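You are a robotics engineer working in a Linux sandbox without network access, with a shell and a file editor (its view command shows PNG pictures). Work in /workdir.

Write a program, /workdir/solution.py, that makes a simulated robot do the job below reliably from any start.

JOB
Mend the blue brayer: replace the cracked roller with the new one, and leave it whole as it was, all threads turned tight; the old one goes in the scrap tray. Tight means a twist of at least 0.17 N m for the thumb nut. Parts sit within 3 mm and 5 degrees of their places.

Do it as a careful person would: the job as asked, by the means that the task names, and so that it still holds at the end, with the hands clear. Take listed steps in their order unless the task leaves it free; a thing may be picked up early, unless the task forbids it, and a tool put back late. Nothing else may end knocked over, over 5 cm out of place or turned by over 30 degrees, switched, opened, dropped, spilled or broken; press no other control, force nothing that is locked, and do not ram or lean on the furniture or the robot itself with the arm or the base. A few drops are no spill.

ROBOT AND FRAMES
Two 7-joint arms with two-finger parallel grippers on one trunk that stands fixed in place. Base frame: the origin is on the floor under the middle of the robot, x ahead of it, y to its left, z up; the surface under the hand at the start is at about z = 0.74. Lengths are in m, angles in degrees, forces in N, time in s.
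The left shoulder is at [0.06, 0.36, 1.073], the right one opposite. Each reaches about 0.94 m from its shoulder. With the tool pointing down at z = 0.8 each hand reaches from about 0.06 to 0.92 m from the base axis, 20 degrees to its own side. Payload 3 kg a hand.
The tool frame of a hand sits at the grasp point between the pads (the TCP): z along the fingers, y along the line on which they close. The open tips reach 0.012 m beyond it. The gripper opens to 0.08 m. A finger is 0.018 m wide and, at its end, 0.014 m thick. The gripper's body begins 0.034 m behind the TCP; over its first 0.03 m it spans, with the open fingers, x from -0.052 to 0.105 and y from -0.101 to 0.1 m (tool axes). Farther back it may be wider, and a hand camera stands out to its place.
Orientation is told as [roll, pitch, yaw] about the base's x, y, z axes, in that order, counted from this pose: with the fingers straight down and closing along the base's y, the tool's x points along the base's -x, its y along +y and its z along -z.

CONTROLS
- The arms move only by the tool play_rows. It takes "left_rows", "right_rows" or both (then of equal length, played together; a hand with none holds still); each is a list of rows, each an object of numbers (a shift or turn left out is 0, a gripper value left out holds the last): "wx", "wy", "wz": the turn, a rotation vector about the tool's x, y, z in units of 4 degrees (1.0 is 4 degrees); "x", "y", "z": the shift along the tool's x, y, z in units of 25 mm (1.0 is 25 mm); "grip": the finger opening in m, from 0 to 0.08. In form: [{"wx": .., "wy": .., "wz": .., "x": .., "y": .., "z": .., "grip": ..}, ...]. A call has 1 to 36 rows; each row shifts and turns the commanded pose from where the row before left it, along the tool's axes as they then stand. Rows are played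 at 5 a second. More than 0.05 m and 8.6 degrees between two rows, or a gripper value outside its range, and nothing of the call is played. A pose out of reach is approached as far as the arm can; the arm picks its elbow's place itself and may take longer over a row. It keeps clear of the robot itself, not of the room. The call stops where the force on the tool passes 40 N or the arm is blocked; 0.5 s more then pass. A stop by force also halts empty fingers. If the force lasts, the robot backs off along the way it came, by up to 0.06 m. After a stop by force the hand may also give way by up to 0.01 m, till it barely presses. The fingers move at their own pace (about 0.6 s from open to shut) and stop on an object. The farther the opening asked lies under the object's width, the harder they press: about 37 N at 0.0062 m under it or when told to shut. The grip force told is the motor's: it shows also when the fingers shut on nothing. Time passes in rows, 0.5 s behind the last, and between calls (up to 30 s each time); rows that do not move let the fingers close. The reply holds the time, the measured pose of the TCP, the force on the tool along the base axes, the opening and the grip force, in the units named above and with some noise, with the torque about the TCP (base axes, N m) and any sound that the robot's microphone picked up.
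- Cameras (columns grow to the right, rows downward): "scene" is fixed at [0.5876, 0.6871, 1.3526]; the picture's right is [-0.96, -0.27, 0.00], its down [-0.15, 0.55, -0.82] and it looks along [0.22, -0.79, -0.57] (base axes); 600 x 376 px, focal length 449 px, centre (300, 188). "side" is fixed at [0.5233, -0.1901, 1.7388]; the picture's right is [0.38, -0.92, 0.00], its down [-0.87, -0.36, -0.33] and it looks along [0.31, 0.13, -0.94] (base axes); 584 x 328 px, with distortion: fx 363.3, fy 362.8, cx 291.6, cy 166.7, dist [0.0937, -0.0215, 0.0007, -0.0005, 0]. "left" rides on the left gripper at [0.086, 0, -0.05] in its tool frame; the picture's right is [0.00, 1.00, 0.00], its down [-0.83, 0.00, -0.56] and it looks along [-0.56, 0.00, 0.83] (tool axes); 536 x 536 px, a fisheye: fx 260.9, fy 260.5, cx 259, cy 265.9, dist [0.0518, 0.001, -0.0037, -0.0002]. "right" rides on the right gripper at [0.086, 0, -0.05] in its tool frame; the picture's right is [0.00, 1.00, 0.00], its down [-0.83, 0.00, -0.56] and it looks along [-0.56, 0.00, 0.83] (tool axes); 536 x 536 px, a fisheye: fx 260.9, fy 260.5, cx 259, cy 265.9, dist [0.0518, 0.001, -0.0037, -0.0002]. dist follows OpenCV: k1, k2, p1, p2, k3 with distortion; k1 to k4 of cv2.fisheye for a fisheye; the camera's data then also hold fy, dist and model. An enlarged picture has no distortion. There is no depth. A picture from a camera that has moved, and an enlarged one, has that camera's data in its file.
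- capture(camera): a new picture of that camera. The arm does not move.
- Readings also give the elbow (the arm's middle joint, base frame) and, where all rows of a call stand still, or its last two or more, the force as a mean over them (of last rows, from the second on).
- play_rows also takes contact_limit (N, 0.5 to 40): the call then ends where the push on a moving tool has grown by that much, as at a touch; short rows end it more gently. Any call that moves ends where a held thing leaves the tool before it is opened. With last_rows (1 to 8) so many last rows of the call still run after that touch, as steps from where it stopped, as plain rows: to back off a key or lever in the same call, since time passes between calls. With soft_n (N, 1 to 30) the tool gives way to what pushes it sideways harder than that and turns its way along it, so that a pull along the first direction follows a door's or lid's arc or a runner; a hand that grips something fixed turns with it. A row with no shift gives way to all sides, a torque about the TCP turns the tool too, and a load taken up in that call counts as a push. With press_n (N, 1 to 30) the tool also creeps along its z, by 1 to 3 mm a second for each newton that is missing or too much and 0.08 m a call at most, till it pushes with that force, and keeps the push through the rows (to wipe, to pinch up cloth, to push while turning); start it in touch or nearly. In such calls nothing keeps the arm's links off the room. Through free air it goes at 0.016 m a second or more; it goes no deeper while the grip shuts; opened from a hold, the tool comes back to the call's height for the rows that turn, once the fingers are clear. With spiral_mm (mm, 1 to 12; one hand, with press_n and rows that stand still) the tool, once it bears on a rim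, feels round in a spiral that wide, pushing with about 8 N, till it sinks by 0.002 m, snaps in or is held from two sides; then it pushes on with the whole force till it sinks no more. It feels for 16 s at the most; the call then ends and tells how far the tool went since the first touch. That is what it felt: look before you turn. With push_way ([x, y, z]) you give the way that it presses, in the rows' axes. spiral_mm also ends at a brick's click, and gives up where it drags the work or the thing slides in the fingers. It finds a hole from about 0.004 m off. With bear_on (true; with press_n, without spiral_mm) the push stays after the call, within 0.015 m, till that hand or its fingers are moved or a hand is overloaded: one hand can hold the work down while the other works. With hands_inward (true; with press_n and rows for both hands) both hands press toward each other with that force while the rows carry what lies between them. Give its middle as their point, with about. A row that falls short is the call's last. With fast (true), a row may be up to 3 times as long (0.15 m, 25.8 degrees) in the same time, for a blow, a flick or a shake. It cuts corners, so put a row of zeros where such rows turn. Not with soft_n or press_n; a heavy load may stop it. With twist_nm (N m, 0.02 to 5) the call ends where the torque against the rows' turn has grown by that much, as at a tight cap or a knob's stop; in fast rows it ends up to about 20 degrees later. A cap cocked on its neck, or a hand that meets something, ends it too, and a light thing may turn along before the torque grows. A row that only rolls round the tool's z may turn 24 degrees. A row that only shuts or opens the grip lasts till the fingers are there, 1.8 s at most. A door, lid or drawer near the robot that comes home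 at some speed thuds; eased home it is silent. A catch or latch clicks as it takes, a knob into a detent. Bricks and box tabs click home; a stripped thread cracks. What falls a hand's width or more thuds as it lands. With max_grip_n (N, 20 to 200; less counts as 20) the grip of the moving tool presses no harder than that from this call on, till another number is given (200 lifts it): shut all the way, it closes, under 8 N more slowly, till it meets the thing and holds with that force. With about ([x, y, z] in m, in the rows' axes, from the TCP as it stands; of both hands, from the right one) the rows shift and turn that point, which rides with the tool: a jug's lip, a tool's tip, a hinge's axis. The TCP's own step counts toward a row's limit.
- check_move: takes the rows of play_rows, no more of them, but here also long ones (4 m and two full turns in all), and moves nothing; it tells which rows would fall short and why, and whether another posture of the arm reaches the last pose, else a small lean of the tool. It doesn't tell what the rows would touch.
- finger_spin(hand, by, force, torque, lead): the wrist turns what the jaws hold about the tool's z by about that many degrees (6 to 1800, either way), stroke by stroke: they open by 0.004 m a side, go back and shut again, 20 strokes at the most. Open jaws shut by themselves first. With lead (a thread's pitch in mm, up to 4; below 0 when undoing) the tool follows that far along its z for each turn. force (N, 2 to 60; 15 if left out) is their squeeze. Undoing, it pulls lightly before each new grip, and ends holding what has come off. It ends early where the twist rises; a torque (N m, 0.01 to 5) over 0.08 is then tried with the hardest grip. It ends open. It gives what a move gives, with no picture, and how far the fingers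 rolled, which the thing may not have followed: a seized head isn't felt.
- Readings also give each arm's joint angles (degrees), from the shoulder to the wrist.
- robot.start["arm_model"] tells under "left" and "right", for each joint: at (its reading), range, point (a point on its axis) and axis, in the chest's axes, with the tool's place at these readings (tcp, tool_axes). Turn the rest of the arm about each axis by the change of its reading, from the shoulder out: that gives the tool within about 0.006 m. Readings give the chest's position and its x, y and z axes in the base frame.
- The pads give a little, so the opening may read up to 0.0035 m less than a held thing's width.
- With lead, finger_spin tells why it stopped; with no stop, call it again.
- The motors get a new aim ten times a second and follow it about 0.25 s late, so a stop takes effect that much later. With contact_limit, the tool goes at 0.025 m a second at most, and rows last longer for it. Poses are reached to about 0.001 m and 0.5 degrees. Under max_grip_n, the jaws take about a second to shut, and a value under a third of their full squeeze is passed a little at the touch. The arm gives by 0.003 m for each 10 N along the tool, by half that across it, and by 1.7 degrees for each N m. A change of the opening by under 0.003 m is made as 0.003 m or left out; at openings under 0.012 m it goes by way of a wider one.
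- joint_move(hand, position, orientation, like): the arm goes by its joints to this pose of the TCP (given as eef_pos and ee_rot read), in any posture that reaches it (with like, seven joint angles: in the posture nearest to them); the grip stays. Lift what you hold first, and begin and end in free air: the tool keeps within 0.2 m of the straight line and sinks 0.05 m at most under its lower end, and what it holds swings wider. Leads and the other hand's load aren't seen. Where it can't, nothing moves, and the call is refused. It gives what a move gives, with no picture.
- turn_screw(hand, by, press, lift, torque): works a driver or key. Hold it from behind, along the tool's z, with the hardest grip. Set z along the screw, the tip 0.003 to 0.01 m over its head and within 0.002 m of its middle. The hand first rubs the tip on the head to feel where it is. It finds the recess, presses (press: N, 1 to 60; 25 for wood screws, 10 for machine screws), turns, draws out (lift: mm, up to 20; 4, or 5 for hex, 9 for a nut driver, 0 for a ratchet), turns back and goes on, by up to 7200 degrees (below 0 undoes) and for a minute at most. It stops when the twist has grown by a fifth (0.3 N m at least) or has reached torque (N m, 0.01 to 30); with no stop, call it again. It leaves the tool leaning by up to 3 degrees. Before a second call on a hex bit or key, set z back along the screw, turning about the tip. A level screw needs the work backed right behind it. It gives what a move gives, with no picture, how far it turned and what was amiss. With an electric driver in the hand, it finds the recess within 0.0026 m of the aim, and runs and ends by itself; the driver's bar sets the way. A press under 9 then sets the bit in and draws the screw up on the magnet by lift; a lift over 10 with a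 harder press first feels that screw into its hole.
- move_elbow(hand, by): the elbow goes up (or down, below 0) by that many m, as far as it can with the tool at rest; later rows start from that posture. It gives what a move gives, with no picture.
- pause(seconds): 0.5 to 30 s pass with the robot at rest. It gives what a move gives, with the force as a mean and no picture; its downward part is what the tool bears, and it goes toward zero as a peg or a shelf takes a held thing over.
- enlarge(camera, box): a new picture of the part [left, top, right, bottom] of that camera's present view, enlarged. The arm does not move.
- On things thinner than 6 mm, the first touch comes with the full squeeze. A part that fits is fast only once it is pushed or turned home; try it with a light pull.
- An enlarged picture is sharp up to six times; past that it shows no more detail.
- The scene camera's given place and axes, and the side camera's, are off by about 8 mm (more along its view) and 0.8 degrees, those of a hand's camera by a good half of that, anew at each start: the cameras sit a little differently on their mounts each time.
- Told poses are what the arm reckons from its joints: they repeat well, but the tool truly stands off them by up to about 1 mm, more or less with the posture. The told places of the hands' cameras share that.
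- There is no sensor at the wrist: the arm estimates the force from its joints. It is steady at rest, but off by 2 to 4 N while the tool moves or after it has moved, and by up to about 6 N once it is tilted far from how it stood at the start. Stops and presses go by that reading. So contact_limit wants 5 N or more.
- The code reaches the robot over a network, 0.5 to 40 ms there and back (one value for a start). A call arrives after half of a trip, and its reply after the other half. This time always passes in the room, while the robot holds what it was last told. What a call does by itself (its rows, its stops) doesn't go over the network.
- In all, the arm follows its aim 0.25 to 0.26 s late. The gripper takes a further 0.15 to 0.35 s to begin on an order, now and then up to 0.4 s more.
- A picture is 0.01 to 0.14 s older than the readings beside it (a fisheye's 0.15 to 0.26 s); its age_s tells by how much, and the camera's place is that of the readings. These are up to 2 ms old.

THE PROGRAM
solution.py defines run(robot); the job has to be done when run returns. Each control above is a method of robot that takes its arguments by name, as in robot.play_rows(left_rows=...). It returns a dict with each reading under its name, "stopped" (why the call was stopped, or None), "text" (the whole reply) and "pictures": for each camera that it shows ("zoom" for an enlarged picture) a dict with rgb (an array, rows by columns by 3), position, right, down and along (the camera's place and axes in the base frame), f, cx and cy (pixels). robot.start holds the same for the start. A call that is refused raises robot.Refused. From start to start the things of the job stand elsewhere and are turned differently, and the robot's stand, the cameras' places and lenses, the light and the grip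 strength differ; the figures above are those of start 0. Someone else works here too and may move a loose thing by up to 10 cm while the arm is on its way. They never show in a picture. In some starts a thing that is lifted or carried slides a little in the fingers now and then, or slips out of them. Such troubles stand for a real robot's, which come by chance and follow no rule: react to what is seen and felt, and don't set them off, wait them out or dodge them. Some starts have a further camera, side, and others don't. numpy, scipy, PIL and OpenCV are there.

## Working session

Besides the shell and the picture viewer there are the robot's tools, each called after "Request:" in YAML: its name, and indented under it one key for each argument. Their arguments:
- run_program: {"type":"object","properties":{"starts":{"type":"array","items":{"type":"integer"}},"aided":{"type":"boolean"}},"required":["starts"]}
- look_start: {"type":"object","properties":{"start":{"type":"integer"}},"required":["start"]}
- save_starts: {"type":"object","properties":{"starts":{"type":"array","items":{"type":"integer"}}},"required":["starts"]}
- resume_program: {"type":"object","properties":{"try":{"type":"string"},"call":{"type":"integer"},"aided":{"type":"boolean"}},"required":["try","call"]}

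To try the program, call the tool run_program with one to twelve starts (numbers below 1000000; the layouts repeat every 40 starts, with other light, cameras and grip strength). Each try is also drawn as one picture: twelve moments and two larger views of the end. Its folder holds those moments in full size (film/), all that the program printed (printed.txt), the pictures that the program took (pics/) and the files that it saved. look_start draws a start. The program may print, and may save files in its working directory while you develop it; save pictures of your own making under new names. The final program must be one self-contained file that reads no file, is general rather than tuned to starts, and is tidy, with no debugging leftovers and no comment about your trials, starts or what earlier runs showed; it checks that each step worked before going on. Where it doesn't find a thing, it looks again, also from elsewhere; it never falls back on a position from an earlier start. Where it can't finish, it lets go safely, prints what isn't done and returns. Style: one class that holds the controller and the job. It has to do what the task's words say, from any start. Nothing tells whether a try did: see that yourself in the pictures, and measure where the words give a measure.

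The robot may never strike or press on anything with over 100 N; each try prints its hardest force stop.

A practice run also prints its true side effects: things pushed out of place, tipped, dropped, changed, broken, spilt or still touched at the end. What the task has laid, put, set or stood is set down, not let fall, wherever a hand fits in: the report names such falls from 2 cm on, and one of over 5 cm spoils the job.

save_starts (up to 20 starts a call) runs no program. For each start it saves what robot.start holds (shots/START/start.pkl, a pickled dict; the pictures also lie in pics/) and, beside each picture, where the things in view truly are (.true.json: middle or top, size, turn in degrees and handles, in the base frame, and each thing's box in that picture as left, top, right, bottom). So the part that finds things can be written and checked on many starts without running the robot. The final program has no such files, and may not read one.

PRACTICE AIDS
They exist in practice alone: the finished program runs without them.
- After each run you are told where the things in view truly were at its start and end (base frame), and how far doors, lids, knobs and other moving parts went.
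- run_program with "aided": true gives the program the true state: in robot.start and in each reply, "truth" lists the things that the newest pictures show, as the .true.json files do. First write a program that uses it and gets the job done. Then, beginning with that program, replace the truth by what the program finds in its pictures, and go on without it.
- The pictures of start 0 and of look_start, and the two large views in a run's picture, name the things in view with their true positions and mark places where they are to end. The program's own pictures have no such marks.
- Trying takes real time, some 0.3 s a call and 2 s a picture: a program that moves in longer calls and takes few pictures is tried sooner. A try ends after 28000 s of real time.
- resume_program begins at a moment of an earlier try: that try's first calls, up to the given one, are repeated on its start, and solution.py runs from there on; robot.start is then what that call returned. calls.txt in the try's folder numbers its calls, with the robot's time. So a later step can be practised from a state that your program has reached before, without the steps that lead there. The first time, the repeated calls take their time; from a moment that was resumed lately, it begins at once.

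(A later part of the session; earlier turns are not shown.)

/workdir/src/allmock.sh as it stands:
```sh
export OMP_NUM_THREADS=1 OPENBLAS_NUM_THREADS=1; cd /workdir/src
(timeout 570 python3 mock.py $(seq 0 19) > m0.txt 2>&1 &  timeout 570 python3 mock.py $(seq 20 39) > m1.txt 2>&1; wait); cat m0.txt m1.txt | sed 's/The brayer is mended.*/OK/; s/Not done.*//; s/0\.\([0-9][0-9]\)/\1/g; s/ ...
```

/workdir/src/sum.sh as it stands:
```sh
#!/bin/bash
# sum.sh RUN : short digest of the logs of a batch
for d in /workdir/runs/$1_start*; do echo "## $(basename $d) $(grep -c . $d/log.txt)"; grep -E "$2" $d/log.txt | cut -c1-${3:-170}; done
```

View /workdir/runs/029_start121/film.png

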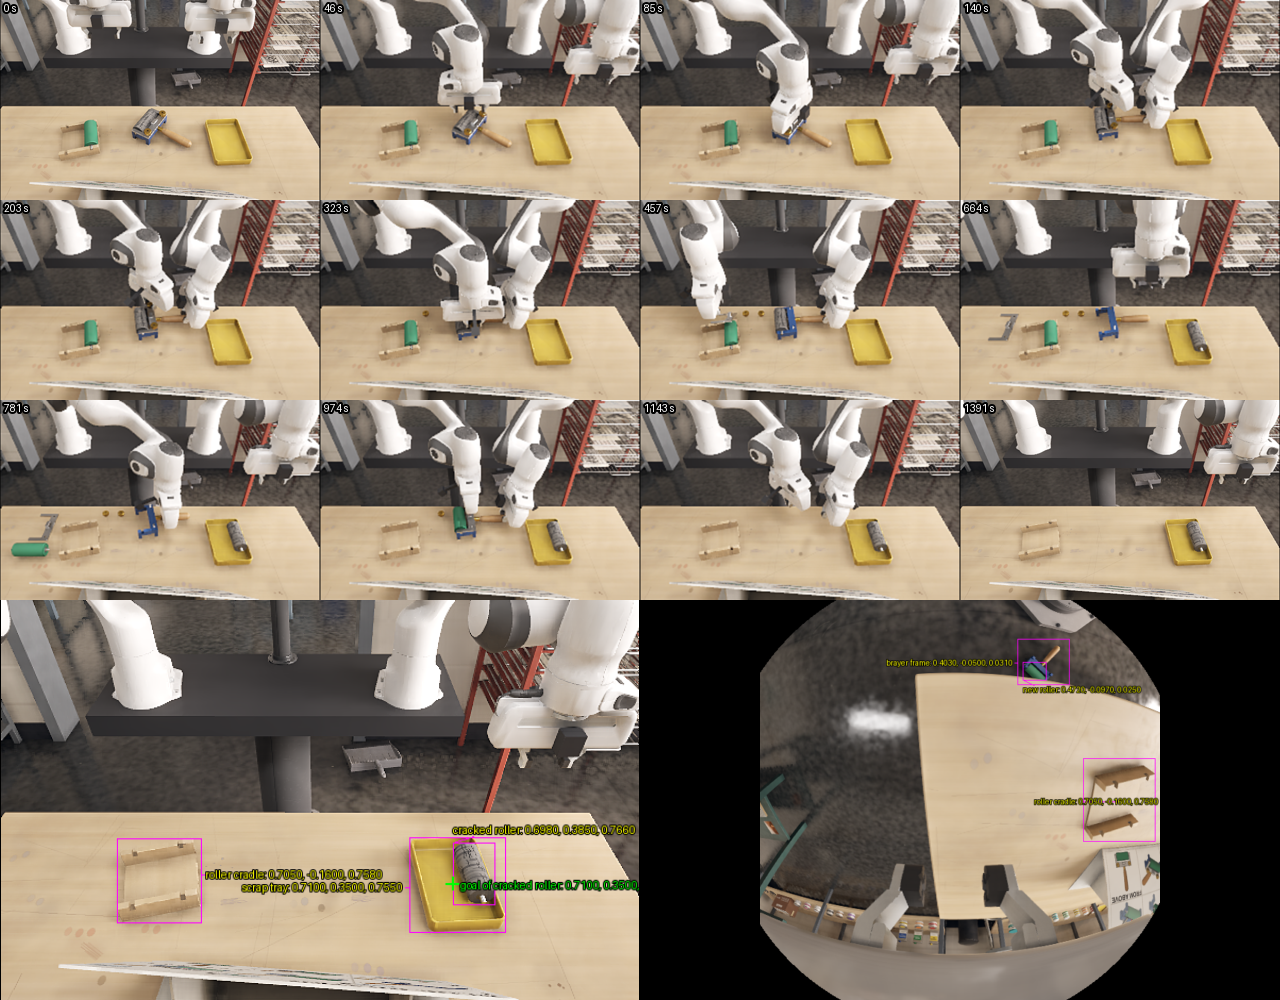

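```bash
cd /workdir/src; wc -l *.py mk.sh sum.sh allmock.sh; cat mk.sh; cat main.py
```

```text
     7 build.py
    33 data.py
    31 dbg.py
   104 debug.py
     7 ed.py
    68 find.py
   141 fit.py
   229 geo.py
   888 main.py
    95 mock.py
   124 parts.py
   107 plan.py
    17 t1.py
    27 t10.py
    17 t11.py
    24 t12.py
    23 t13.py
    16 t14.py
     8 t15.py
    15 t16.py
     8 t17.py
    14 t18.py
    11 t19.py
    58 t2.py
    22 t20.py
    12 t21.py
    25 t3.py
    15 t4.py
     8 t5.py
    22 t6.py
    19 t7.py
    12 t8.py
    29 t9.py
    16 vw.py
    62 x17.py
    25 x18.py
    45 x19.py
    21 x20.py
    14 x21.py
    24 x22.py
    14 x23.py
    21 xarm.py
    66 xctl.py
     9 mk.sh
     3 sum.sh
     2 allmock.sh
  2558 total
#!/bin/bash
# mk.sh [UPTO] [state.pkl]  -> debug build ; mk.sh final -> final build
cd /workdir/src
if [ "$1" = final ]; then python3 build.py geo.py fit.py find.py parts.py plan.py main.py; exit; fi
python3 build.py geo.py fit.py find.py parts.py plan.py main.py debug.py
echo "UPTO=${1:-None}" >> ../solution.py
if [ -n "$2" ]; then echo "RESUME='$(base64 -w0 $2)'" >> ../solution.py; python3 -c "
import pickle;print('resume at call',pickle.load(open('$2','rb'))[1]['n'])"; fi
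python3 -c "import sys;sys.path.insert(0,'/workdir');import solution"
from find import *
from parts import *
from plan import *


class Mender:
    """Drives both arms through the job and keeps track of where everything is."""

    def __init__(self, robot):
        self.robot, self.readings = robot, dict(robot.start)
        self.lens, self.eye = {}, {}
        self.correction = {hand: np.eye(4) for hand in SIDE}        # how each hand's camera truly sits on its mount
        self.table = {"front": 0.45, "right": -0.6}
        self.board, self.tray, self.cradle = fixtures()
        self.brayer, self.keeper = brayer(), keeper()
        self.old, self.new = roller("cracked roller", 0.2), roller("new roller", 0.55)
        self.nuts = [nut("near thumb nut", -0.05, 5), nut("far thumb nut", 0.05, 55)]
        self.parts = [self.old, self.new, self.keeper, *self.nuts]
        self.things = [self.board, self.tray, self.brayer, *self.parts, self.cradle]
        for part in (self.old, self.keeper, *self.nuts):
            self.mount(part, True)
        self.load = self.carrier = self.grasp = None                # what is carried, by which hand, its place in it
        self.steadied = False                                       # the left hand holds the brayer's handle
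        self.home = self.bench = None                               # where the brayer was found, where it is mended

    # ------------------------------------------------------------ readings and motion

    def call(self, control, **arguments):
        reply = getattr(self.robot, control)(**arguments)
        self.readings.update(reply)
        if self.load:
            self.load.place = self.tool(self.carrier) @ self.grasp
        return reply

    def tool(self, hand):
        turned = Rotation.from_euler("xyz", self.readings[hand + "_ee_rot"], degrees=True)
        return pose(self.readings[hand + "_eef_pos"], turned.as_matrix() @ DOWN)

    def gap(self, hand):
        return self.readings[hand + "_finger_gap"]

    def play(self, hand, rows, **options):
        """Plays the rows and tells why they were stopped, if they were. A steadying hand gets rows that stand still."""
        for first in range(0, len(rows), 36):
            some = rows[first:first + 36]
            still = {"left_rows": [{}] * len(some)} if self.steadied else {}
            stopped = self.call("play_rows", **{**still, hand + "_rows": some}, **options)["stopped"]
            if stopped:
                return stopped
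        return None

    def glide(self, hand, goals, step, **options):
        """Goes in straight lines through the goals."""
        path = [self.tool(hand)]
        for goal in goals:
            path += line(hand, path[-1], goal, step)
        return self.play(hand, [row(a, b) for a, b in zip(path, path[1:])], **options)

    def steer(self, hand, goal):
        """Makes a short move as exactly as the arm can."""
        for _ in range(3):
            shift, angle = apart(self.tool(hand), goal)
            if (shift < 0.0004 and angle < 0.3) or self.glide(hand, [goal], 0.008):
                break

    def ease(self, hand, goal):
        """Goes slowly to the goal or till something bears; tells how far short it ended."""
        for _ in range(2):
            stopped = self.glide(hand, [goal], 0.004, contact_limit=9)
            short = apart(self.tool(hand), goal)[0]
            if not stopped or short < 0.0025 or self.slipped():
                break
        return short

    def set_jaws(self, hand, opening):
        if abs(self.gap(hand) - opening) > 0.0025:
            self.play(hand, [{"grip": opening}])

    def route(self, hand, goal):
        """Tool poses that lead to the goal, no higher than is needed to clear what lies on the way."""
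        others = self.obstacles(self.load) + hand_bodies(self.tool(OTHER[hand]), self.gap(OTHER[hand]))
        path = [self.tool(hand)] + line(hand, self.tool(hand), goal, 0.015 if self.load else 0.04)
        if self.load:
            path[1:-1] = [raised(tool, min(path[0][2, 3], goal[2, 3]) - tool[2, 3]) for tool in path[1:-1]]
        levels = []
        for tool in path:
            for lift in np.arange(0, 0.25, 0.004):
                bodies = hand_bodies(raised(tool, lift), self.gap(hand))
                if self.load:
                    bodies.append((self.load.bulk, raised(tool, lift) @ self.grasp))
                if lowest(bodies) > 0.009 and least_gap(bodies, others) > (0.007 if self.load else 0.012):
                    break
            else:
                raise RuntimeError(f"the {hand} hand finds no free way")
            levels.append(tool[2, 3] + lift)
        path = [raised(tool, level - tool[2, 3]) for tool, level in zip(path, maximum_filter1d(levels, 3))]
        return [*path, goal]

    def follow(self, hand, goal):
        """Moves one hand through free air. False if its load slips out."""
        for _ in range(3):
            if apart(self.tool(hand), goal)[0] < 0.004 and apart(self.tool(hand), goal)[1] < 2:
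                return True
            stopped = self.glide(hand, self.route(hand, goal), 0.016 if self.load else 0.048)
            if self.slipped():
                return False
            if stopped:
                self.glide(hand, [raised(self.tool(hand), 0.02)], 0.01)
        if apart(self.tool(hand), goal)[0] > 0.004:
            raise RuntimeError(f"the {hand} hand is held up on its way")
        return True

    def swivel(self, hand):
        return abs(self.readings[hand + "_joint angles"][2])

    def rest(self, hand):
        """Takes a hand out of the way and sets its elbow upright, which strays as the arm moves about."""
        self.follow(hand, REST[hand])
        if self.swivel(hand) > 15:
            self.call("joint_move", hand=hand, position=REST[hand][:3, 3].tolist(), orientation=[0, 0, 0], like=POSTURE)

    def travel(self, hand, goal):
        """Moves one hand with the other out of the way. False if its load slips out."""
        if not self.load and not self.steadied:
            self.rest(OTHER[hand])
        if not self.load and self.swivel(hand) > 50:
            self.rest(hand)
        return self.follow(hand, goal)

    def slipped(self):
        return bool(self.load) and self.gap(self.carrier) < self.load.width - 0.005

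    def free_hands(self):
        return [self.carrier] if self.load else ["right"] if self.steadied else ["right", "left"]

    # ------------------------------------------------------------ seeing

    def as_view(self, hand, picture):
        camera = pose(picture["position"], np.c_[picture["right"], picture["down"], picture["along"]])
        fingers = [(HAND_SOLIDS + jaws(round(1000 * self.gap(h))).solids, self.tool(h)) for h in SIDE]
        return SimpleNamespace(lens=picture, rgb=picture["rgb"], image=edge_image(picture["rgb"]),
                               camera=camera @ self.correction[hand], fingers=fingers, screens=fingers)

    def capture(self, hand):
        self.call("pause", seconds=0.5)
        view = self.as_view(hand, self.call("capture", camera=hand)["pictures"][hand])
        self.lens[hand] = view.lens
        self.eye[hand] = inverse(self.tool(hand)) @ view.camera
        return view

    def look(self, hand, points):
        """Enlarged pictures of these points: several, where they spread too wide for one."""
        self.call("pause", seconds=0.5)
        size = self.lens[hand]["rgb"].shape[0] - 1
        pixels = project(self.lens[hand], carry(inverse(self.tool(hand) @ self.eye[hand]), points))
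        groups, views = [np.clip(pixels, 0, size)], []
        while groups:
            group = groups.pop()
            middle, spread = (group.min(0) + group.max(0)) / 2, np.ptp(group, axis=0)
            if spread.max() > 240:
                beyond = group[:, spread.argmax()] > middle[spread.argmax()]
                groups += [group[beyond], group[~beyond]]
                continue
            half = max(spread.max() / 2 + 25, 50)
            middle = np.clip(middle, half, size - half)
            corners = [int(v) for v in (*(middle - half), *(middle + half))]
            views.append(self.as_view(hand, self.call("enlarge", camera=hand, box=corners)["pictures"]["zoom"]))
        return views

    def screen(self, views, item):
        """Notes in the views what may hide the item."""
        for view in views:
            view.screens = view.fingers + [(body.solids, at) for body, at in self.obstacles(item)]

    def match(self, views, item, slack, pivot=None):
        """Corrects the item's place from the views; tells whether they show it."""
        self.screen(views, item)
        place, share = fit(views, item.part, item.place, slack, pivot)
        if share < 0.62:
            place, share = max((place, share), fit(views, item.part, item.place, 2.5 * np.array(slack), pivot),
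                               key=lambda result: result[1])
        if share > 0.45:
            item.place = place
        return share > 0.45

    def observe(self, hand, item):
        return self.match(self.look(hand, carry(item.place, item.part.points)), item,
                          item.fallen_slack if item.fallen else item.slack)

    def candidates(self, view, plan, item, level):
        """Scored places where one picture may show the item, lying so high over the table."""
        eye = view.camera[:3, 3]
        lifted = GROUND + (eye - GROUND) * (level + 0.007) / (eye[2] - TABLE)
        clear = minimum_filter(in_picture(view, lifted.reshape(-1, 3)).reshape(plan.seen.shape), 3)
        where = maximum_filter(clear, 15) & (GROUND[..., 0] > self.table["front"]) & (GROUND[..., 0] < 1.08)
        where &= (GROUND[..., 1] > self.table["right"] - 0.1) & (GROUND[..., 1] < 0.55)
        if level:
            tops = [distance(body.solids, carry(inverse(at), GROUND + (0, 0, level))) for body, at in self.obstacles(item)]
            where &= np.min(tops, axis=0) < 0.025
        step = math.degrees(0.0055 / item.part.bounds.half.max())
        yaws = np.arange(-50, 50, step) if item is self.board else np.arange(0, item.period, step)
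        return search(plan, clear, item, where, yaws, level)

    def spot(self, hand, view, plan, item):
        """Searches one picture for the item, and confirms the find in enlarged ones."""
        self.screen([view], item)
        if item.fallen:
            return self.spot_fallen(hand, view, plan, item)
        finds = [(score, *fit([view], item.part, place, 1.5 * np.array(item.slack)))
                 for score, place in self.candidates(view, plan, item, 0) if score > (0.9 if len(item.patches) else 0.2)]
        for _, item.place, share in sorted(finds, key=lambda find: -find[0] - 2 * find[2])[:3]:
            if share > 0.5 if item is self.board else self.observe(hand, item):
                return True
        item.place = None
        return False

    def spot_fallen(self, hand, view, plan, item):
        """Searches one picture for a part that may lie on other things, and any way up."""
        finds = [find for level in (0, 0.022, 0.042) for find in self.candidates(view, plan, item, level)[:3]]
        best = 0.55
        for score, place in sorted(finds, key=lambda find: -find[0])[:5]:
            if score > 0.7:
                views = self.look(hand, carry(place, item.part.points))
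                self.screen(views, item)
                for lie in item.lies:
                    at, share = fit(views, item.part, place @ lie, 1.5 * np.array(item.fallen_slack))
                    at, share = fit(views, item.part, at, item.fallen_slack)
                    body = [(item.bulk, at)]
                    if share > best and abs(min(lowest(body), least_gap(body, self.obstacles(item)))) < 0.008:
                        item.place, best = at, share
        return item.place is not None

    def measure_table(self, plan):
        """Finds the table's near edge and its right one, or how far the picture shows that it goes."""
        top = minimum_filter(plan.seen & (plan.light > -0.55), 3)
        ahead = np.abs(GROUND[0, :, 1] - plan.camera[1, 3]) < 0.15
        self.table["front"] = np.median(GROUND[top[:, ahead].argmax(0), 0, 0])
        beside = np.abs(GROUND[:, 0, 0] - self.table["front"] - 0.15) < 0.1
        self.table["right"] = np.median(GROUND[0, top[beside].argmax(1), 1])

    def survey(self, items, hands=None, lookouts=LOOKOUTS):
        """Looks for the items from one lookout after another till all are found."""
        for item in items:
            item.place = None
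        for index in range(len(lookouts["right"])):
            for hand in hands or self.free_hands():
                missing = [item for item in items if item.place is None]
                lookout = lookouts[hand][index]
                if missing and self.hand_room(hand, lookout, 0.08) > 0.03:
                    self.travel(hand, lookout)
                    view = self.capture(hand)
                    plan = plan_view(view)
                    if lookout is LOOKOUTS["right"][0]:
                        self.measure_table(plan)
                    found = [item for item in missing if self.spot(hand, view, plan, item)]
                    for item in found[:-1]:         # what was found later may hide a part of these
                        self.observe(hand, item)

    def find(self, item, hands=None):
        """Looks for the item from all lookouts; a part that is not found upright on the table counts as fallen."""
        if item.fallen and self.steadied:
            self.release_brayer()
        self.survey([item], hands)
        if item.place is None and item.lies and not item.fallen:
            item.fallen = True
            self.find(item)
        if item.place is None:
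            raise RuntimeError(f"the {item.name} is nowhere to be seen")

    def confirm(self, hand, item):
< truncated lines 328-622 >
...alg.norm(plan.shift))) @ tool)
            self.back_out(plan.way.hand, item.opening)
            item.place = sliding(tool, plan.shift) @ item.place
            self.confirm(plan.way.hand, item)
        return plan is not None

    def drag_near(self, item):
        """Draws a roller that is too far off for a proper grip along the table by its axle's end."""
        ways = self.ways(item, item.place, plain_ways(self.free_hands(), AXLE_GRIPS), AXLE_OPENING)
        shifts = list(itertools.product(np.arange(-0.08, 0.001, 0.02), np.arange(-0.06, 0.061, 0.02), range(-45, 46, 15)))
        plan = self.best_shift(item, ways[:1], AXLE_OPENING, shifts)
        tool = plan and self.approach(plan.way.hand, plan.way.tool, AXLE_OPENING, item)
        if tool is not None and self.close_on(plan.way.hand, tool, 0.006, AXLE_OPENING):
            self.ease(plan.way.hand, sliding(tool, plan.shift) @ tool)
            item.place = self.tool(plan.way.hand) @ inverse(tool) @ item.place
            self.back_out(plan.way.hand, AXLE_OPENING)
            self.confirm(plan.way.hand, item)
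        return plan is not None

    def set_aside(self, item, ends):
        """Lays the item on a free spot from which one of the given ways can fetch it."""
        for _ in range(TRIES):
            if self.load:
                if self.lay(self.free_spot(item, [Way(self.carrier, inverse(self.grasp), 0)], ends).place):
                    return
                continue
            starts = self.ways(item, item.place)
            if not starts:
                if not (item.part is ROLLER and (self.roll_clear(item) or self.drag_near(item))):
                    self.look_closely(item)
                continue
            spot = self.free_spot(item, starts[:6], ends[:6])
            if self.take(item, spot.way) and self.lay(spot.place):
                return
        raise RuntimeError(f"the {item.name} would not be set aside")

    def goal_of(self, item):
        """Where an item is to end; None stands for a part's seat in the brayer."""
        return self.scrap_place() if item is self.old else self.home if item is self.brayer else None

    def delivered(self, item):
        goal = self.goal_of(item)
        if goal is None or self.load or item.mounted:
            return goal is None and item.mounted
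        if item is self.old:
            return np.all(np.abs(offset(goal, item.place)[:3]) < (0.07, 0.045, 0.008))
        return np.all(np.array(apart(goal, item.place)) < (0.015, 8))

    def bring(self, item):
        """Takes the item to its goal, by way of a free spot if no one grip suits both ends."""
        for _ in range(2 * TRIES):
            if self.delivered(item):
                return
            goal = self.goal_of(item)
            if goal is None:
                self.steady_brayer()
            elif item.mounted:
                self.bench_brayer()
            ends = self.ways(item, goal, plain_ways(SIDE, item.grips) if self.load else None)
            if not ends:
                raise RuntimeError(f"no hand can put the {item.name} where it belongs")
            starts = self.held_ways(goal) if self.load else self.ways(item, item.place, ends)
            if not starts and not self.ways(item, item.place):
                self.release_brayer()
            if not starts:
                self.set_aside(item, ends)
            elif self.load or self.take(item, starts[0]):
                self.insert() if goal is None else self.scrap() if item is self.old else self.lay(goal)
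        raise RuntimeError(f"the {item.name} would not go where it belongs")

    # ------------------------------------------------------------ work on the brayer

    def sight_seat(self, part, views):
        """Corrects the brayer's place from views of the part's seat."""
        return self.match(views, self.brayer, (1.5, 1.5, 0, 0, 0, 0.5), self.brayer.place @ part.seat)

    def seat_points(self, part):
        around = part.part.bounds.half + (0.012, 0.012, 0)
        return carry(self.brayer.place @ part.seat, part.part.bounds.mid + around * CORNERS)

    def insert(self):
        """Lowers the load into its seat: a roller into its slots, the keeper or a nut onto the studs."""
        part = self.load

        def over(height):
            return raised(self.seat_of(part), height) @ inverse(self.grasp)

        def height():
            return part.place[2, 3] - self.seat_of(part)[2, 3]

        if not self.travel("right", over(part.hovers[0])):
            return self.retrieve()
        for attempt in range(4):
            for hover in part.hovers:
                self.steer("right", over(hover))
                if self.slipped():
                    return self.retrieve()
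                self.sight_seat(part, self.regard_load(self.seat_points(part)))
                self.steer("right", over(hover))
            if part.part is not NUT:
                self.ease("right", over(-0.001))
            if part.part is not ROLLER and height() > part.sunk + 0.005 * (part.part is KEEPER):
                self.call("play_rows", right_rows=[{}] * 2, press_n=5, spiral_mm=3 + attempt / 2)
            if self.slipped():
                return self.retrieve()
            if height() < part.sunk:
                break
            self.glide("right", [raised(self.tool("right"), part.hovers[0] - height())], 0.006)
        else:
            raise RuntimeError(f"the {part.name} does not go into its seat")
        if part.part is NUT:
            return self.screw_down(part)
        self.back_out("right", part.opening)
        self.mount(part, True)
        if not self.seated("right", part):
            part.fallen = True
            self.find(part)

    def seated(self, hand, part):
        """Looks whether a mounted part sits as it should; if not, it counts as loose again."""
        views = self.look(hand, self.seat_points(part))
        self.sight_seat(part, views)
        self.mount(part, False)
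        seat = part.place
        if self.match(views, part, (1, 1, 1.5, 1, 1, 1)) and apart(seat, part.place)[0] < 0.003 and apart(seat, part.place)[1] < 4:
            self.mount(part, True)
        return part.mounted

    def regrip(self, part, yaw):
        """Rows that open the right hand, centre it on a nut, roll it to this yaw in the brayer's axes and shut it."""
        tool, seat = self.tool("right"), self.brayer.place @ part.seat
        now = lean_and_yaw("right", tool)[1]
        centred = upright(raised(seat, NUT_LEVEL)[:3, 3], now)
        path = [tool] + line("right", tool, centred, 0.008)
        return [{"grip": 0.032}, *map(row, path, path[1:]), *rolls(yaw_of(seat) + yaw - now), {}, {"grip": 0}]

    def nut_rise(self, part):
        """How high a nut stands over its seat, as it looks from between the open fingers; None if it is not there."""
        rise = part.place[2, 3] - self.seat_of(part)[2, 3]
        for yaw in (90, 60, 120):
            self.play("right", self.regrip(part, yaw)[:-1])
            views = self.look("right", self.seat_points(part))
            self.sight_seat(part, views)
            part.place = raised(self.seat_of(part), rise)
            if self.match(views, part, (0.3, 0.3, 2, 0, 0, 0)):
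                return part.place[2, 3] - self.seat_of(part)[2, 3]
        self.back_out("right", 0.032)
        self.find(part)
        return None

    def unscrew(self, part):
        """Turns a nut off its stud and ends holding it."""
        self.steady_brayer()
        on_nut = part.seat @ upright((0, 0, NUT_LEVEL), 90)
        for _ in range(TRIES):
            tool = self.approach("right", self.brayer.place @ on_nut, 0.032, self.brayer)
            if tool is not None:
                self.steer("right", backed(tool, HOVER))
                if self.ease("right", tool) < 0.003:
                    break
                self.back_out("right", 0.032)
        else:
            raise RuntimeError(f"the fingers do not get round the {part.name}")
        self.mount(part, False)
        for strokes in (0, 3, STROKES_TO_FREE - 1, 4, 4, 4, 6):
            for _ in range(strokes):
                self.play("right", self.regrip(part, part.first_yaw) + rolls(STROKE))
            rise = self.nut_rise(part)
            if rise is None:
                return
            if not strokes:
                part.tight_rise = rise
            elif rise - part.tight_rise > FREE_RISE - 0.001 and self.lift_off(part):
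                return
        raise RuntimeError(f"the {part.name} does not come off")

    def lift_off(self, part):
        """Lifts a nut a little, and looks whether the brayer stays behind."""
        self.play("right", [{"grip": 0}])
        down = self.tool("right")
        self.load, self.carrier = part, "right"
        self.grasp = inverse(down) @ raised(self.seat_of(part), FREE_RISE)
        if self.ease("right", raised(down, 0.008)) < 0.003 and not self.slipped():
            views = self.look("right", self.seat_points(part))
            self.screen(views, self.brayer)
            seat = self.brayer.place @ part.seat
            flat_share = fit(views, self.brayer.part, self.brayer.place, (1, 1, 0, 0, 0, 0.5), seat)[1]
            if flat_share > fit(views, self.brayer.part, raised(self.brayer.place, 0.007), (1, 1, 1, 1, 1, 0.5), seat)[1]:
                return True
        self.ease("right", down)
        self.load = None
        return False

    def turn_down(self, part, step, twist):
        """Makes up to six strokes; tells whether two in a row ended at this twist."""
        resisted = 0
        for _ in range(6):
            self.play("right", self.regrip(part, part.first_yaw + STROKE) + [{"z": 0.028}] * (step > 10))
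            resisted = resisted + 1 if self.play("right", rolls(-STROKE, step), twist_nm=twist) else 0
            if resisted == 2:
                return True
        return False

    def screw_down(self, part):
        """Turns a nut that sits on its stud's tip till it is tight."""
        ahead = yaw_of(self.brayer.place) + part.first_yaw - lean_and_yaw("right", self.tool("right"))[1]
        self.play("right", [{"z": 0.028}, *rolls(ahead, 16)])
        self.load = None
        tight, down, twist = False, False, 0.25
        for _ in range(9):
            rise = self.nut_rise(part)
            if rise is None:
                return
            rise -= part.tight_rise
            if tight and rise < 0.0015:
                self.back_out("right", 0.032)
                self.mount(part, True)
                return
            if down:            # a weak grip slips on the nut before the twist gets higher
                twist = 0.2
            down = rise < 0.0008
            tight = self.turn_down(part, 24 if rise > 0.003 else 8, twist)
        raise RuntimeError(f"the {part.name} does not get tight")

    # ------------------------------------------------------------ the job

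    def look_round(self):
        self.survey([self.board], lookouts=OUTLOOKS)
        self.find(self.brayer)
        self.calibrate_surely("left")
        self.find(self.tray, ["left", "right"])
        self.calibrate_surely("right")
        self.brayer.slack = LYING
        self.travel("right", OUTLOOKS["right"][0])
        self.survey([self.board], lookouts=OUTLOOKS)
        self.survey([self.new, self.cradle])
        if self.new.place is None:
            self.find(self.new)

    def bench_brayer(self):
        """Brings the brayer, and the loose parts that go into it, to where the work can be done."""
        for _ in range(TRIES):
            self.bench = self.choose_bench()
            for part in self.spare_parts():
                if (least_gap([(part.bulk, part.place)], self.work_space(self.bench)) < 0.005
                        or part.place[1, 3] > self.bench[1, 3] - 0.03 or not self.ways(part, part.place, seat_ways(part))):
                    self.set_aside(part, seat_ways(part))
            if self.bench is self.brayer.place:
                return
            ways = self.ways(self.brayer, self.brayer.place, self.ways(self.brayer, self.bench))
            if ways and self.take(self.brayer, ways[0]):
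                self.home = self.home if self.home is not None else self.brayer.place
                self.lay(self.bench)
        raise RuntimeError("the brayer cannot be placed for the work")

    def steady_brayer(self):
        for _ in range(TRIES):
            if self.steadied:
                return
            self.bench_brayer()
            tool = self.approach("left", self.bench @ HOLD, 0.05, self.brayer, self.bench @ HOLD_LOOK)
            self.steadied = tool is not None and self.close_on("left", tool, 0.0273, 0.05)
        raise RuntimeError("the brayer cannot be held for the work")

    def release_brayer(self):
        if self.steadied:
            self.rest("right")
            self.steadied = False
            self.back_out("left", 0.05)

    def open_brayer(self):
        for part in self.nuts:
            self.unscrew(part)
            self.set_aside(part, seat_ways(part))
        self.steady_brayer()
        self.set_aside(self.keeper, seat_ways(self.keeper))
        self.release_brayer()

    def scrap_old_roller(self):
        self.bring(self.old)

    def close_brayer(self):
        for part in (self.new, self.keeper, *self.nuts):
            self.bring(part)
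        self.release_brayer()

    def put_brayer_back(self):
        if self.home is not None:
            self.bring(self.brayer)

    def withdraw(self):
        """Sets down whatever is held, lets go and takes both hands away."""
        if self.load:
            hand, item = self.carrier, self.load
            self.ease(hand, raised(self.tool(hand), -lowest([(item.bulk, item.place)])))
            self.back_out(hand, item.opening)
        elif self.steadied:
            self.back_out("right", max(self.gap("right"), 0.032))
        if self.steadied:
            self.steadied = False
            self.back_out("left", 0.05)
        for hand in ("right", "left"):
            self.follow(hand, REST[hand])

    def run(self):
        steps = [(self.look_round, "find the things"), (self.open_brayer, "take the thumb nuts and the keeper plate off"),
                 (self.scrap_old_roller, "put the cracked roller in the scrap tray"),
                 (self.close_brayer, "fit the new roller, the keeper plate and the thumb nuts"),
                 (self.put_brayer_back, "put the brayer back")]
        try:
            while steps:
                steps[0][0]()
                steps.pop(0)
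            print("The brayer is mended and the cracked roller lies in the scrap tray.")
        except (RuntimeError, self.robot.Refused) as trouble:
            print(f"Stopped: {trouble}. Not done: {'; '.join(name for _, name in steps)}.")
        try:
            self.withdraw()
        except (RuntimeError, self.robot.Refused) as trouble:
            print(f"The hands are not fully withdrawn: {trouble}.")


def run(robot):
    Mender(robot).run()
```

```bash
cd /workdir/src; sed -n 262,565p main.py
```

```text
            self.release_brayer()
        self.survey([item], hands)
        if item.place is None and item.lies and not item.fallen:
            item.fallen = True
            self.find(item)
        if item.place is None:
            raise RuntimeError(f"the {item.name} is nowhere to be seen")

    def confirm(self, hand, item):
        """Looks whether the item is where it should be; if not, it is found anew."""
        if self.observe(hand, item):
            return True
        self.find(item)
        return False

    def go_over(self, hand, point, turned):
        """Takes the hand as near as it gets to a pose over the point, turned so far from its wrist's middle."""
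        above = point + (0, 0, 0.11)
        for back in np.arange(0, 0.4, 0.01):
            tool = upright(above + back * (SHOULDER[hand] - above), middle_yaw(hand, above) + turned)
            if reaches(hand, tool) and self.hand_room(hand, tool, self.gap(hand)) > 0.02:
                return self.travel(hand, tool)
        return False

    def look_closely(self, item):
        """Measures an item's place anew from close by."""
        hand = min(self.free_hands(), key=lambda hand: math.dist(SHOULDER[hand], item.place[:3, 3]))
        if self.go_over(hand, item.place[:3, 3], 0):
            self.confirm(hand, item)

    def calibrate(self, hand):
        """Finds how the hand's camera sits on its mount, by looking at the brayer from three sides."""
        item, sides = self.brayer, []
        item.place = flat(*item.place[:2, 3], yaw_of(item.place))
        for turned in (-80, 0, 80):
            if self.go_over(hand, carry(item.place, (0, -0.02, 0)), turned):
                if hand not in self.lens:
                    self.capture(hand)
                sides.append(self.look(hand, carry(item.place, item.part.points)))
                self.screen(sides[-1], item)
        for slack in ((7, 7, 5, 1, 1, 3), (2, 2, 2, 0.7, 0.7, 1)):
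            seen = [(views, *fit(views, item.part, item.place, slack)) for views in sides]
            seen = [(views, place) for views, place, share in seen if share > 0.45]
            if len(seen) < 2:
                return False
            place, correction = agree(seen, item.part, item.place, self.correction[hand])
            for view in (view for views in sides for view in views):
                view.camera = view.camera @ correction
            item.place, self.correction[hand] = place, self.correction[hand] @ correction
            self.eye[hand] = self.eye[hand] @ correction
        return len(seen) == len(sides)

    def calibrate_surely(self, hand):
        for _ in range(3):
            if self.calibrate(hand):
                return
            self.find(self.brayer)
        raise RuntimeError(f"the {hand} camera does not show the brayer clearly")

    # ------------------------------------------------------------ planning

    def mount(self, part, mounted):
        """Counts a part as one with the brayer, or as a thing of its own."""
        part.mounted = mounted
        part.place = None if mounted else self.brayer.place @ part.seat
        solids = FRAME + [solid for p in self.parts if p.mounted for solid in shifted(p.part.solids, p.seat)]
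        self.brayer.part, self.brayer.bulk = shape(solids), shape(solids + HANDLE, pitch=0.006)
        self.brayer.grips = WHOLE_GRIPS if all(p.mounted for p in self.nuts) else OPENED_GRIPS

    def obstacles(self, *ignored):
        return [(item.bulk, item.place) for item in self.things
                if item.place is not None and all(item is not other for other in ignored)]

    def hand_room(self, hand, tool, opening, *ignored):
        """The room that a hand has in this pose. The other hand counts where it will stay."""
        bodies = hand_bodies(tool, opening)
        if lowest(bodies) < 0.002 or self.steadied and not arms_apart({"left": self.tool("left"), "right": tool}, -0.008):
            return 0
        other = hand_bodies(self.tool("left"), self.gap("left")) if self.steadied else []
        return least_gap(bodies, self.obstacles(*ignored) + other)

    def table_room(self, item, place):
        """How far the item would lie from the table's edges."""
        return (carry(place, item.bulk.points)[:, :2] - (self.table["front"], self.table["right"])).min()

    def ways(self, item, place, among=None, opening=None):
        """The hands and grips that suit the item at this place (None: in its seat), each with its best tool pose.

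        among narrows the choice to the hands and grips of other ways, whose costs then add. The cheapest comes first.
        """
        among = plain_ways(self.free_hands(), item.grips) if among is None else among
        spins, ignored = item.spins, [item]
        if place is None:
            place, spins, ignored = self.seat_of(item), [np.eye(4)], [item, self.brayer]
            among = [way for way in among if any(way.grip is g for g in item.grips[:item.seat_grips])]
        found = []
        for way in among:
            tools = [place @ spin @ way.grip for spin in spins]
            choices = [way._replace(cost=way.cost + awkwardness(way.hand, tool), tool=tool) for tool in tools]
            best = way._replace(cost=np.inf)
            for choice in sorted(choices, key=by_cost):
                stops = (choice.tool, backed(choice.tool, HOVER))
                if choice.cost < best.cost and all(reaches(way.hand, stop) for stop in stops):
                    room = min(gap_between(HAND, choice.tool, item.bulk, place),
                               *(self.hand_room(way.hand, stop, opening or item.opening, *ignored) for stop in stops))
                    if room > item.room:
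                        best = min(best, choice._replace(cost=choice.cost + 60 * max(0.012 - room, 0)), key=by_cost)
            if best.cost < np.inf:
                found.append(best)
        return sorted(found, key=by_cost)

    def seat_of(self, part):
        return self.brayer.place @ part.seat @ part.seat_spin

    def scrap_place(self):
        return self.tray.place @ raised(self.old.rest, 0.004)

    def work_poses(self, bench):
        """The hands' poses, with their openings, that mending takes when the brayer stands at this place."""
        poses = [("left", bench @ HOLD, 0.05)]
        poses += [("right", bench @ p.seat @ p.seat_spin @ p.grips[0], p.opening) for p in (self.old, self.keeper)]
        return poses + [("right", bench @ part.seat @ upright((0, 0, NUT_LEVEL), part.first_yaw + turned), 0.032)
                        for part in self.nuts for turned in (0, STROKE / 2, STROKE)]

    def work_space(self, bench):
        return [(self.brayer.bulk, bench)] + [body for _, tool, opening in self.work_poses(bench)
                                              for body in hand_bodies(tool, opening)]

    def good_bench(self, bench, *ignored, spare=0.0):
        """Whether both arms can do their work with the brayer at this place."""
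        others = self.obstacles(self.brayer, *ignored) + [(self.old.bulk, self.scrap_place())]
        poses = self.work_poses(bench)
        return (abs(yaw_of(bench)) < 36 and self.table_room(self.brayer, bench) > 0.008 + spare
                and all(reaches(hand, tool, 0.006 + spare) for hand, tool, _ in poses) and reaches("left", bench @ HOLD_LOOK, spare)
                and all(arms_apart({"left": poses[0][1], "right": tool}, spare) for _, tool, _ in poses[1:])
                and least_gap(self.work_space(bench), others) > 0.004 + 1.5 * spare)

    def spare_parts(self):
        return [part for part in self.parts if not part.mounted and part is not self.old]

    def choose_bench(self):
        """The nearest good place for the brayer, if need be one that loose parts have to leave."""
        here = self.brayer.place
        if self.good_bench(here, spare=0.002 if self.bench is None else 0):
            return here
        benches = [flat(x, y, yaw) for x in np.arange(self.table["front"] + 0.08, 0.8, 0.01)
                   for y in np.arange(-0.26, 0.16, 0.01) for yaw in range(-30, 31, 10)]
        benches.sort(key=lambda bench: math.dist(here[:2, 3], bench[:2, 3]) + abs(yaw_of(bench)) / 2000)
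        starts = self.ways(self.brayer, here)
        for ignored, spare in (((), 0.006), (self.spare_parts(), 0.006), (self.spare_parts(), 0.002)):
            for bench in benches:
                if self.good_bench(bench, *ignored, spare=spare) and (ignored or self.ways(self.brayer, bench, starts)):
                    return bench
        raise RuntimeError("there is no room to mend the brayer")

    def free_spot(self, item, starts, ends):
        """A place on the table where one of the ways in starts can lay the item and one in ends can fetch it.

        It is near, roomy and easily reached; the way that lays the item is given with it.
        """
        here = (item.place if item.place is not None else self.seat_of(item))[:2, 3]
        shoulders = [SHOULDER[hand][:2] for hand in (starts[0].hand, ends[0].hand)]
        busy = [] if item is self.old or item is self.brayer else self.work_space(self.bench)
        spots = [(0.3 * math.dist(here, (x, y)) + sum(2 * max(math.dist(s, (x, y)) - 0.7, 0) for s in shoulders), x, y)
                 for x in np.arange(self.table["front"] + 0.03, 0.9, 0.02)
                 for y in np.arange(self.table["right"] + 0.03, self.bench[1, 3] - 0.05 if busy else 0.25, 0.02)]
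        others, options = self.obstacles(item), []
        for (cost, x, y), yaw in itertools.product(sorted(spots), range(0, min(item.period, 180), 30)):
            if options and (cost > min(options, key=by_cost).cost - 0.1 or len(options) > 30):
                break
            place = flat(x, y, yaw) @ item.rest
            body = [(item.bulk, place)]
            room = min(self.table_room(item, place) - 0.005, least_gap(body, others), least_gap(body, busy))
            laid = self.ways(item, place, starts) if room > 0.012 else []
            fetched = self.ways(item, place, ends) if laid else []
            if fetched:
                way = next(way for way in starts if way.hand == laid[0].hand and way.grip is laid[0].grip)
                options.append(SimpleNamespace(cost=cost + laid[0].cost + fetched[0].cost + 10 * (0.04 - room),
                                               place=place, way=way))
        if not options:
            raise RuntimeError(f"there is no room to lay the {item.name} down")
        return min(options, key=by_cost)

    # ------------------------------------------------------------ handling

    def close_on(self, hand, tool, width, opening):
        """Goes in from the last look and grips; backs out again if what it meets is not what was seen."""
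        self.steer(hand, backed(tool, HOVER))
        if self.ease(hand, tool) < 0.003:
            self.play(hand, [{"grip": 0}])
            if abs(self.gap(hand) - width) < 0.004:
                return True
        self.back_out(hand, opening)
        return False

    def back_out(self, hand, opening):
        self.load = None
        self.set_jaws(hand, opening)
        self.glide(hand, [backed(self.tool(hand), HOVER)], 0.012)

    def approach(self, hand, tool, opening, item, lookout=None):
        """Goes near a grip for a last look, and gives the corrected grip; None if that is to be planned again."""
        before = item.place
        self.set_jaws(hand, opening)
        self.travel(hand, backed(tool, HOVER) if lookout is None else lookout)
        if not self.confirm(hand, item):
            return None
        if self.cradle.place is not None and gap_between(item.bulk, item.place, CRADLE, self.cradle.place) < 0.02:
            self.observe(hand, self.cradle)
        shift, angle = apart(before, item.place)
        tool = item.place @ inverse(before) @ tool
        fits = reaches(hand, tool, -0.005) and self.hand_room(hand, tool, opening, item) > 0.001
        return tool if fits and shift < 0.012 and angle < 8 else None

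    def take(self, item, way):
        """Grips the item. False if that is to be planned again."""
        tool = self.approach(way.hand, way.tool, item.opening, self.brayer if item.mounted else item)
        if tool is None:
            return False
        if not self.close_on(way.hand, tool, item.width, item.opening):
            item.room += 0.001
            return False
        if item.mounted:
            self.mount(item, False)
        self.load, self.carrier, self.grasp, item.fallen = item, way.hand, inverse(way.grip), False
        return True

    def regard_load(self, *more):
        """Measures how the load sits in the fingers. The pictures, which also show the further points, are given back."""
        hand, item = self.carrier, self.load
        views = self.look(hand, np.concatenate([carry(item.place, item.part.points), *more]))
        if self.match(views, item, (2, 1, 2, 1, 4, 1), self.tool(hand)):
            self.grasp = inverse(self.tool(hand)) @ item.place
        return views

    def retrieve(self):
        """Finds what has slipped out of the fingers."""
        hand, item = self.carrier, self.load
        self.back_out(hand, item.opening)
        item.fallen = bool(item.lies)
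        self.find(item)
        return False

    def held_ways(self, place):
        """The way, if there is one, in which the load can be laid at this place as it is held."""
        return self.ways(self.load, place, [Way(self.carrier, inverse(self.grasp), 0)])

    def lay(self, place):
        """Sets the load down at this place, lets go and looks where it lies. False if it slips out before."""
        hand, item, ways = self.carrier, self.load, self.held_ways(place)
        if not ways:
            return False
        aim = ways[0].tool @ self.grasp
        if not self.travel(hand, raised(ways[0].tool, 0.012)):
            return self.retrieve()
        self.regard_load()
        self.steer(hand, raised(aim, 0.01) @ inverse(self.grasp))
        self.ease(hand, raised(aim, -0.0015) @ inverse(self.grasp))
        self.back_out(hand, item.opening)
        item.place = place
        self.confirm(hand, item)
        return True

    def scrap(self):
        """Lays the load in the tray, after a last look at that."""
        if not self.travel(self.carrier, raised(self.held_ways(self.scrap_place())[0].tool, HOVER)):
            return self.retrieve()
        return self.confirm(self.carrier, self.tray) and self.lay(self.scrap_place())

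    def shift_room(self, item, way, opening, shift):
        """The least room that an item and the hand on it have while they slide and turn (x, y, yaw) on the table."""
        room = 0.04
        for part in (1, 0.5, 0.75, 0.25):
            motion = sliding(way.tool, part * np.array(shift))
            if room > 0 and reaches(way.hand, motion @ way.tool):
                room = min(room, least_gap([(item.bulk, raised(motion @ item.place, 0.004))], self.obstacles(item)),
                           self.hand_room(way.hand, motion @ way.tool, opening, item),
                           self.table_room(item, motion @ item.place) - 0.01)
            else:
                return 0
        return room

    def best_shift(self, item, ways, opening, shifts):
        """The way and the shift that best bring an item to where it can be gripped."""
        options = []
        for way, shift in itertools.product(ways, shifts):
            room = self.shift_room(item, way, opening, shift)
            after = self.ways(item, sliding(way.tool, shift) @ item.place) if room > 0.002 else []
            if after:
                cost = after[0].cost + 60 * max(0.008 - room, 0) + 3 * math.hypot(*shift[:2]) + abs(shift[2]) / 300
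                options.append(SimpleNamespace(cost=cost, way=way, shift=np.array(shift)))
        return min(options, key=by_cost, default=None)

    def roll_clear(self, item):
        """Rolls a roller between the open fingertips away from what leaves no room to grip it."""
        cages = self.ways(item, item.place, plain_ways(self.free_hands(), CAGES))
        cages.sort(key=lambda way: way.cost + 40 * way.grip[2, 3])
        shifts = [(*(length * item.place[:2, 1]), 0) for length in (0.018, -0.018, 0.024, -0.024, 0.032, -0.032, 0.04, -0.04)]
        plan = self.best_shift(item, cages[:1], item.opening, shifts)
        tool = plan and self.approach(plan.way.hand, plan.way.tool, item.opening, item)
        if tool is not None:
            self.steer(plan.way.hand, backed(tool, HOVER))
            self.ease(plan.way.hand, tool)
            self.ease(plan.way.hand, sliding(tool, plan.shift * (1 + 0.007 / np.linalg.norm(plan.shift))) @ tool)
```

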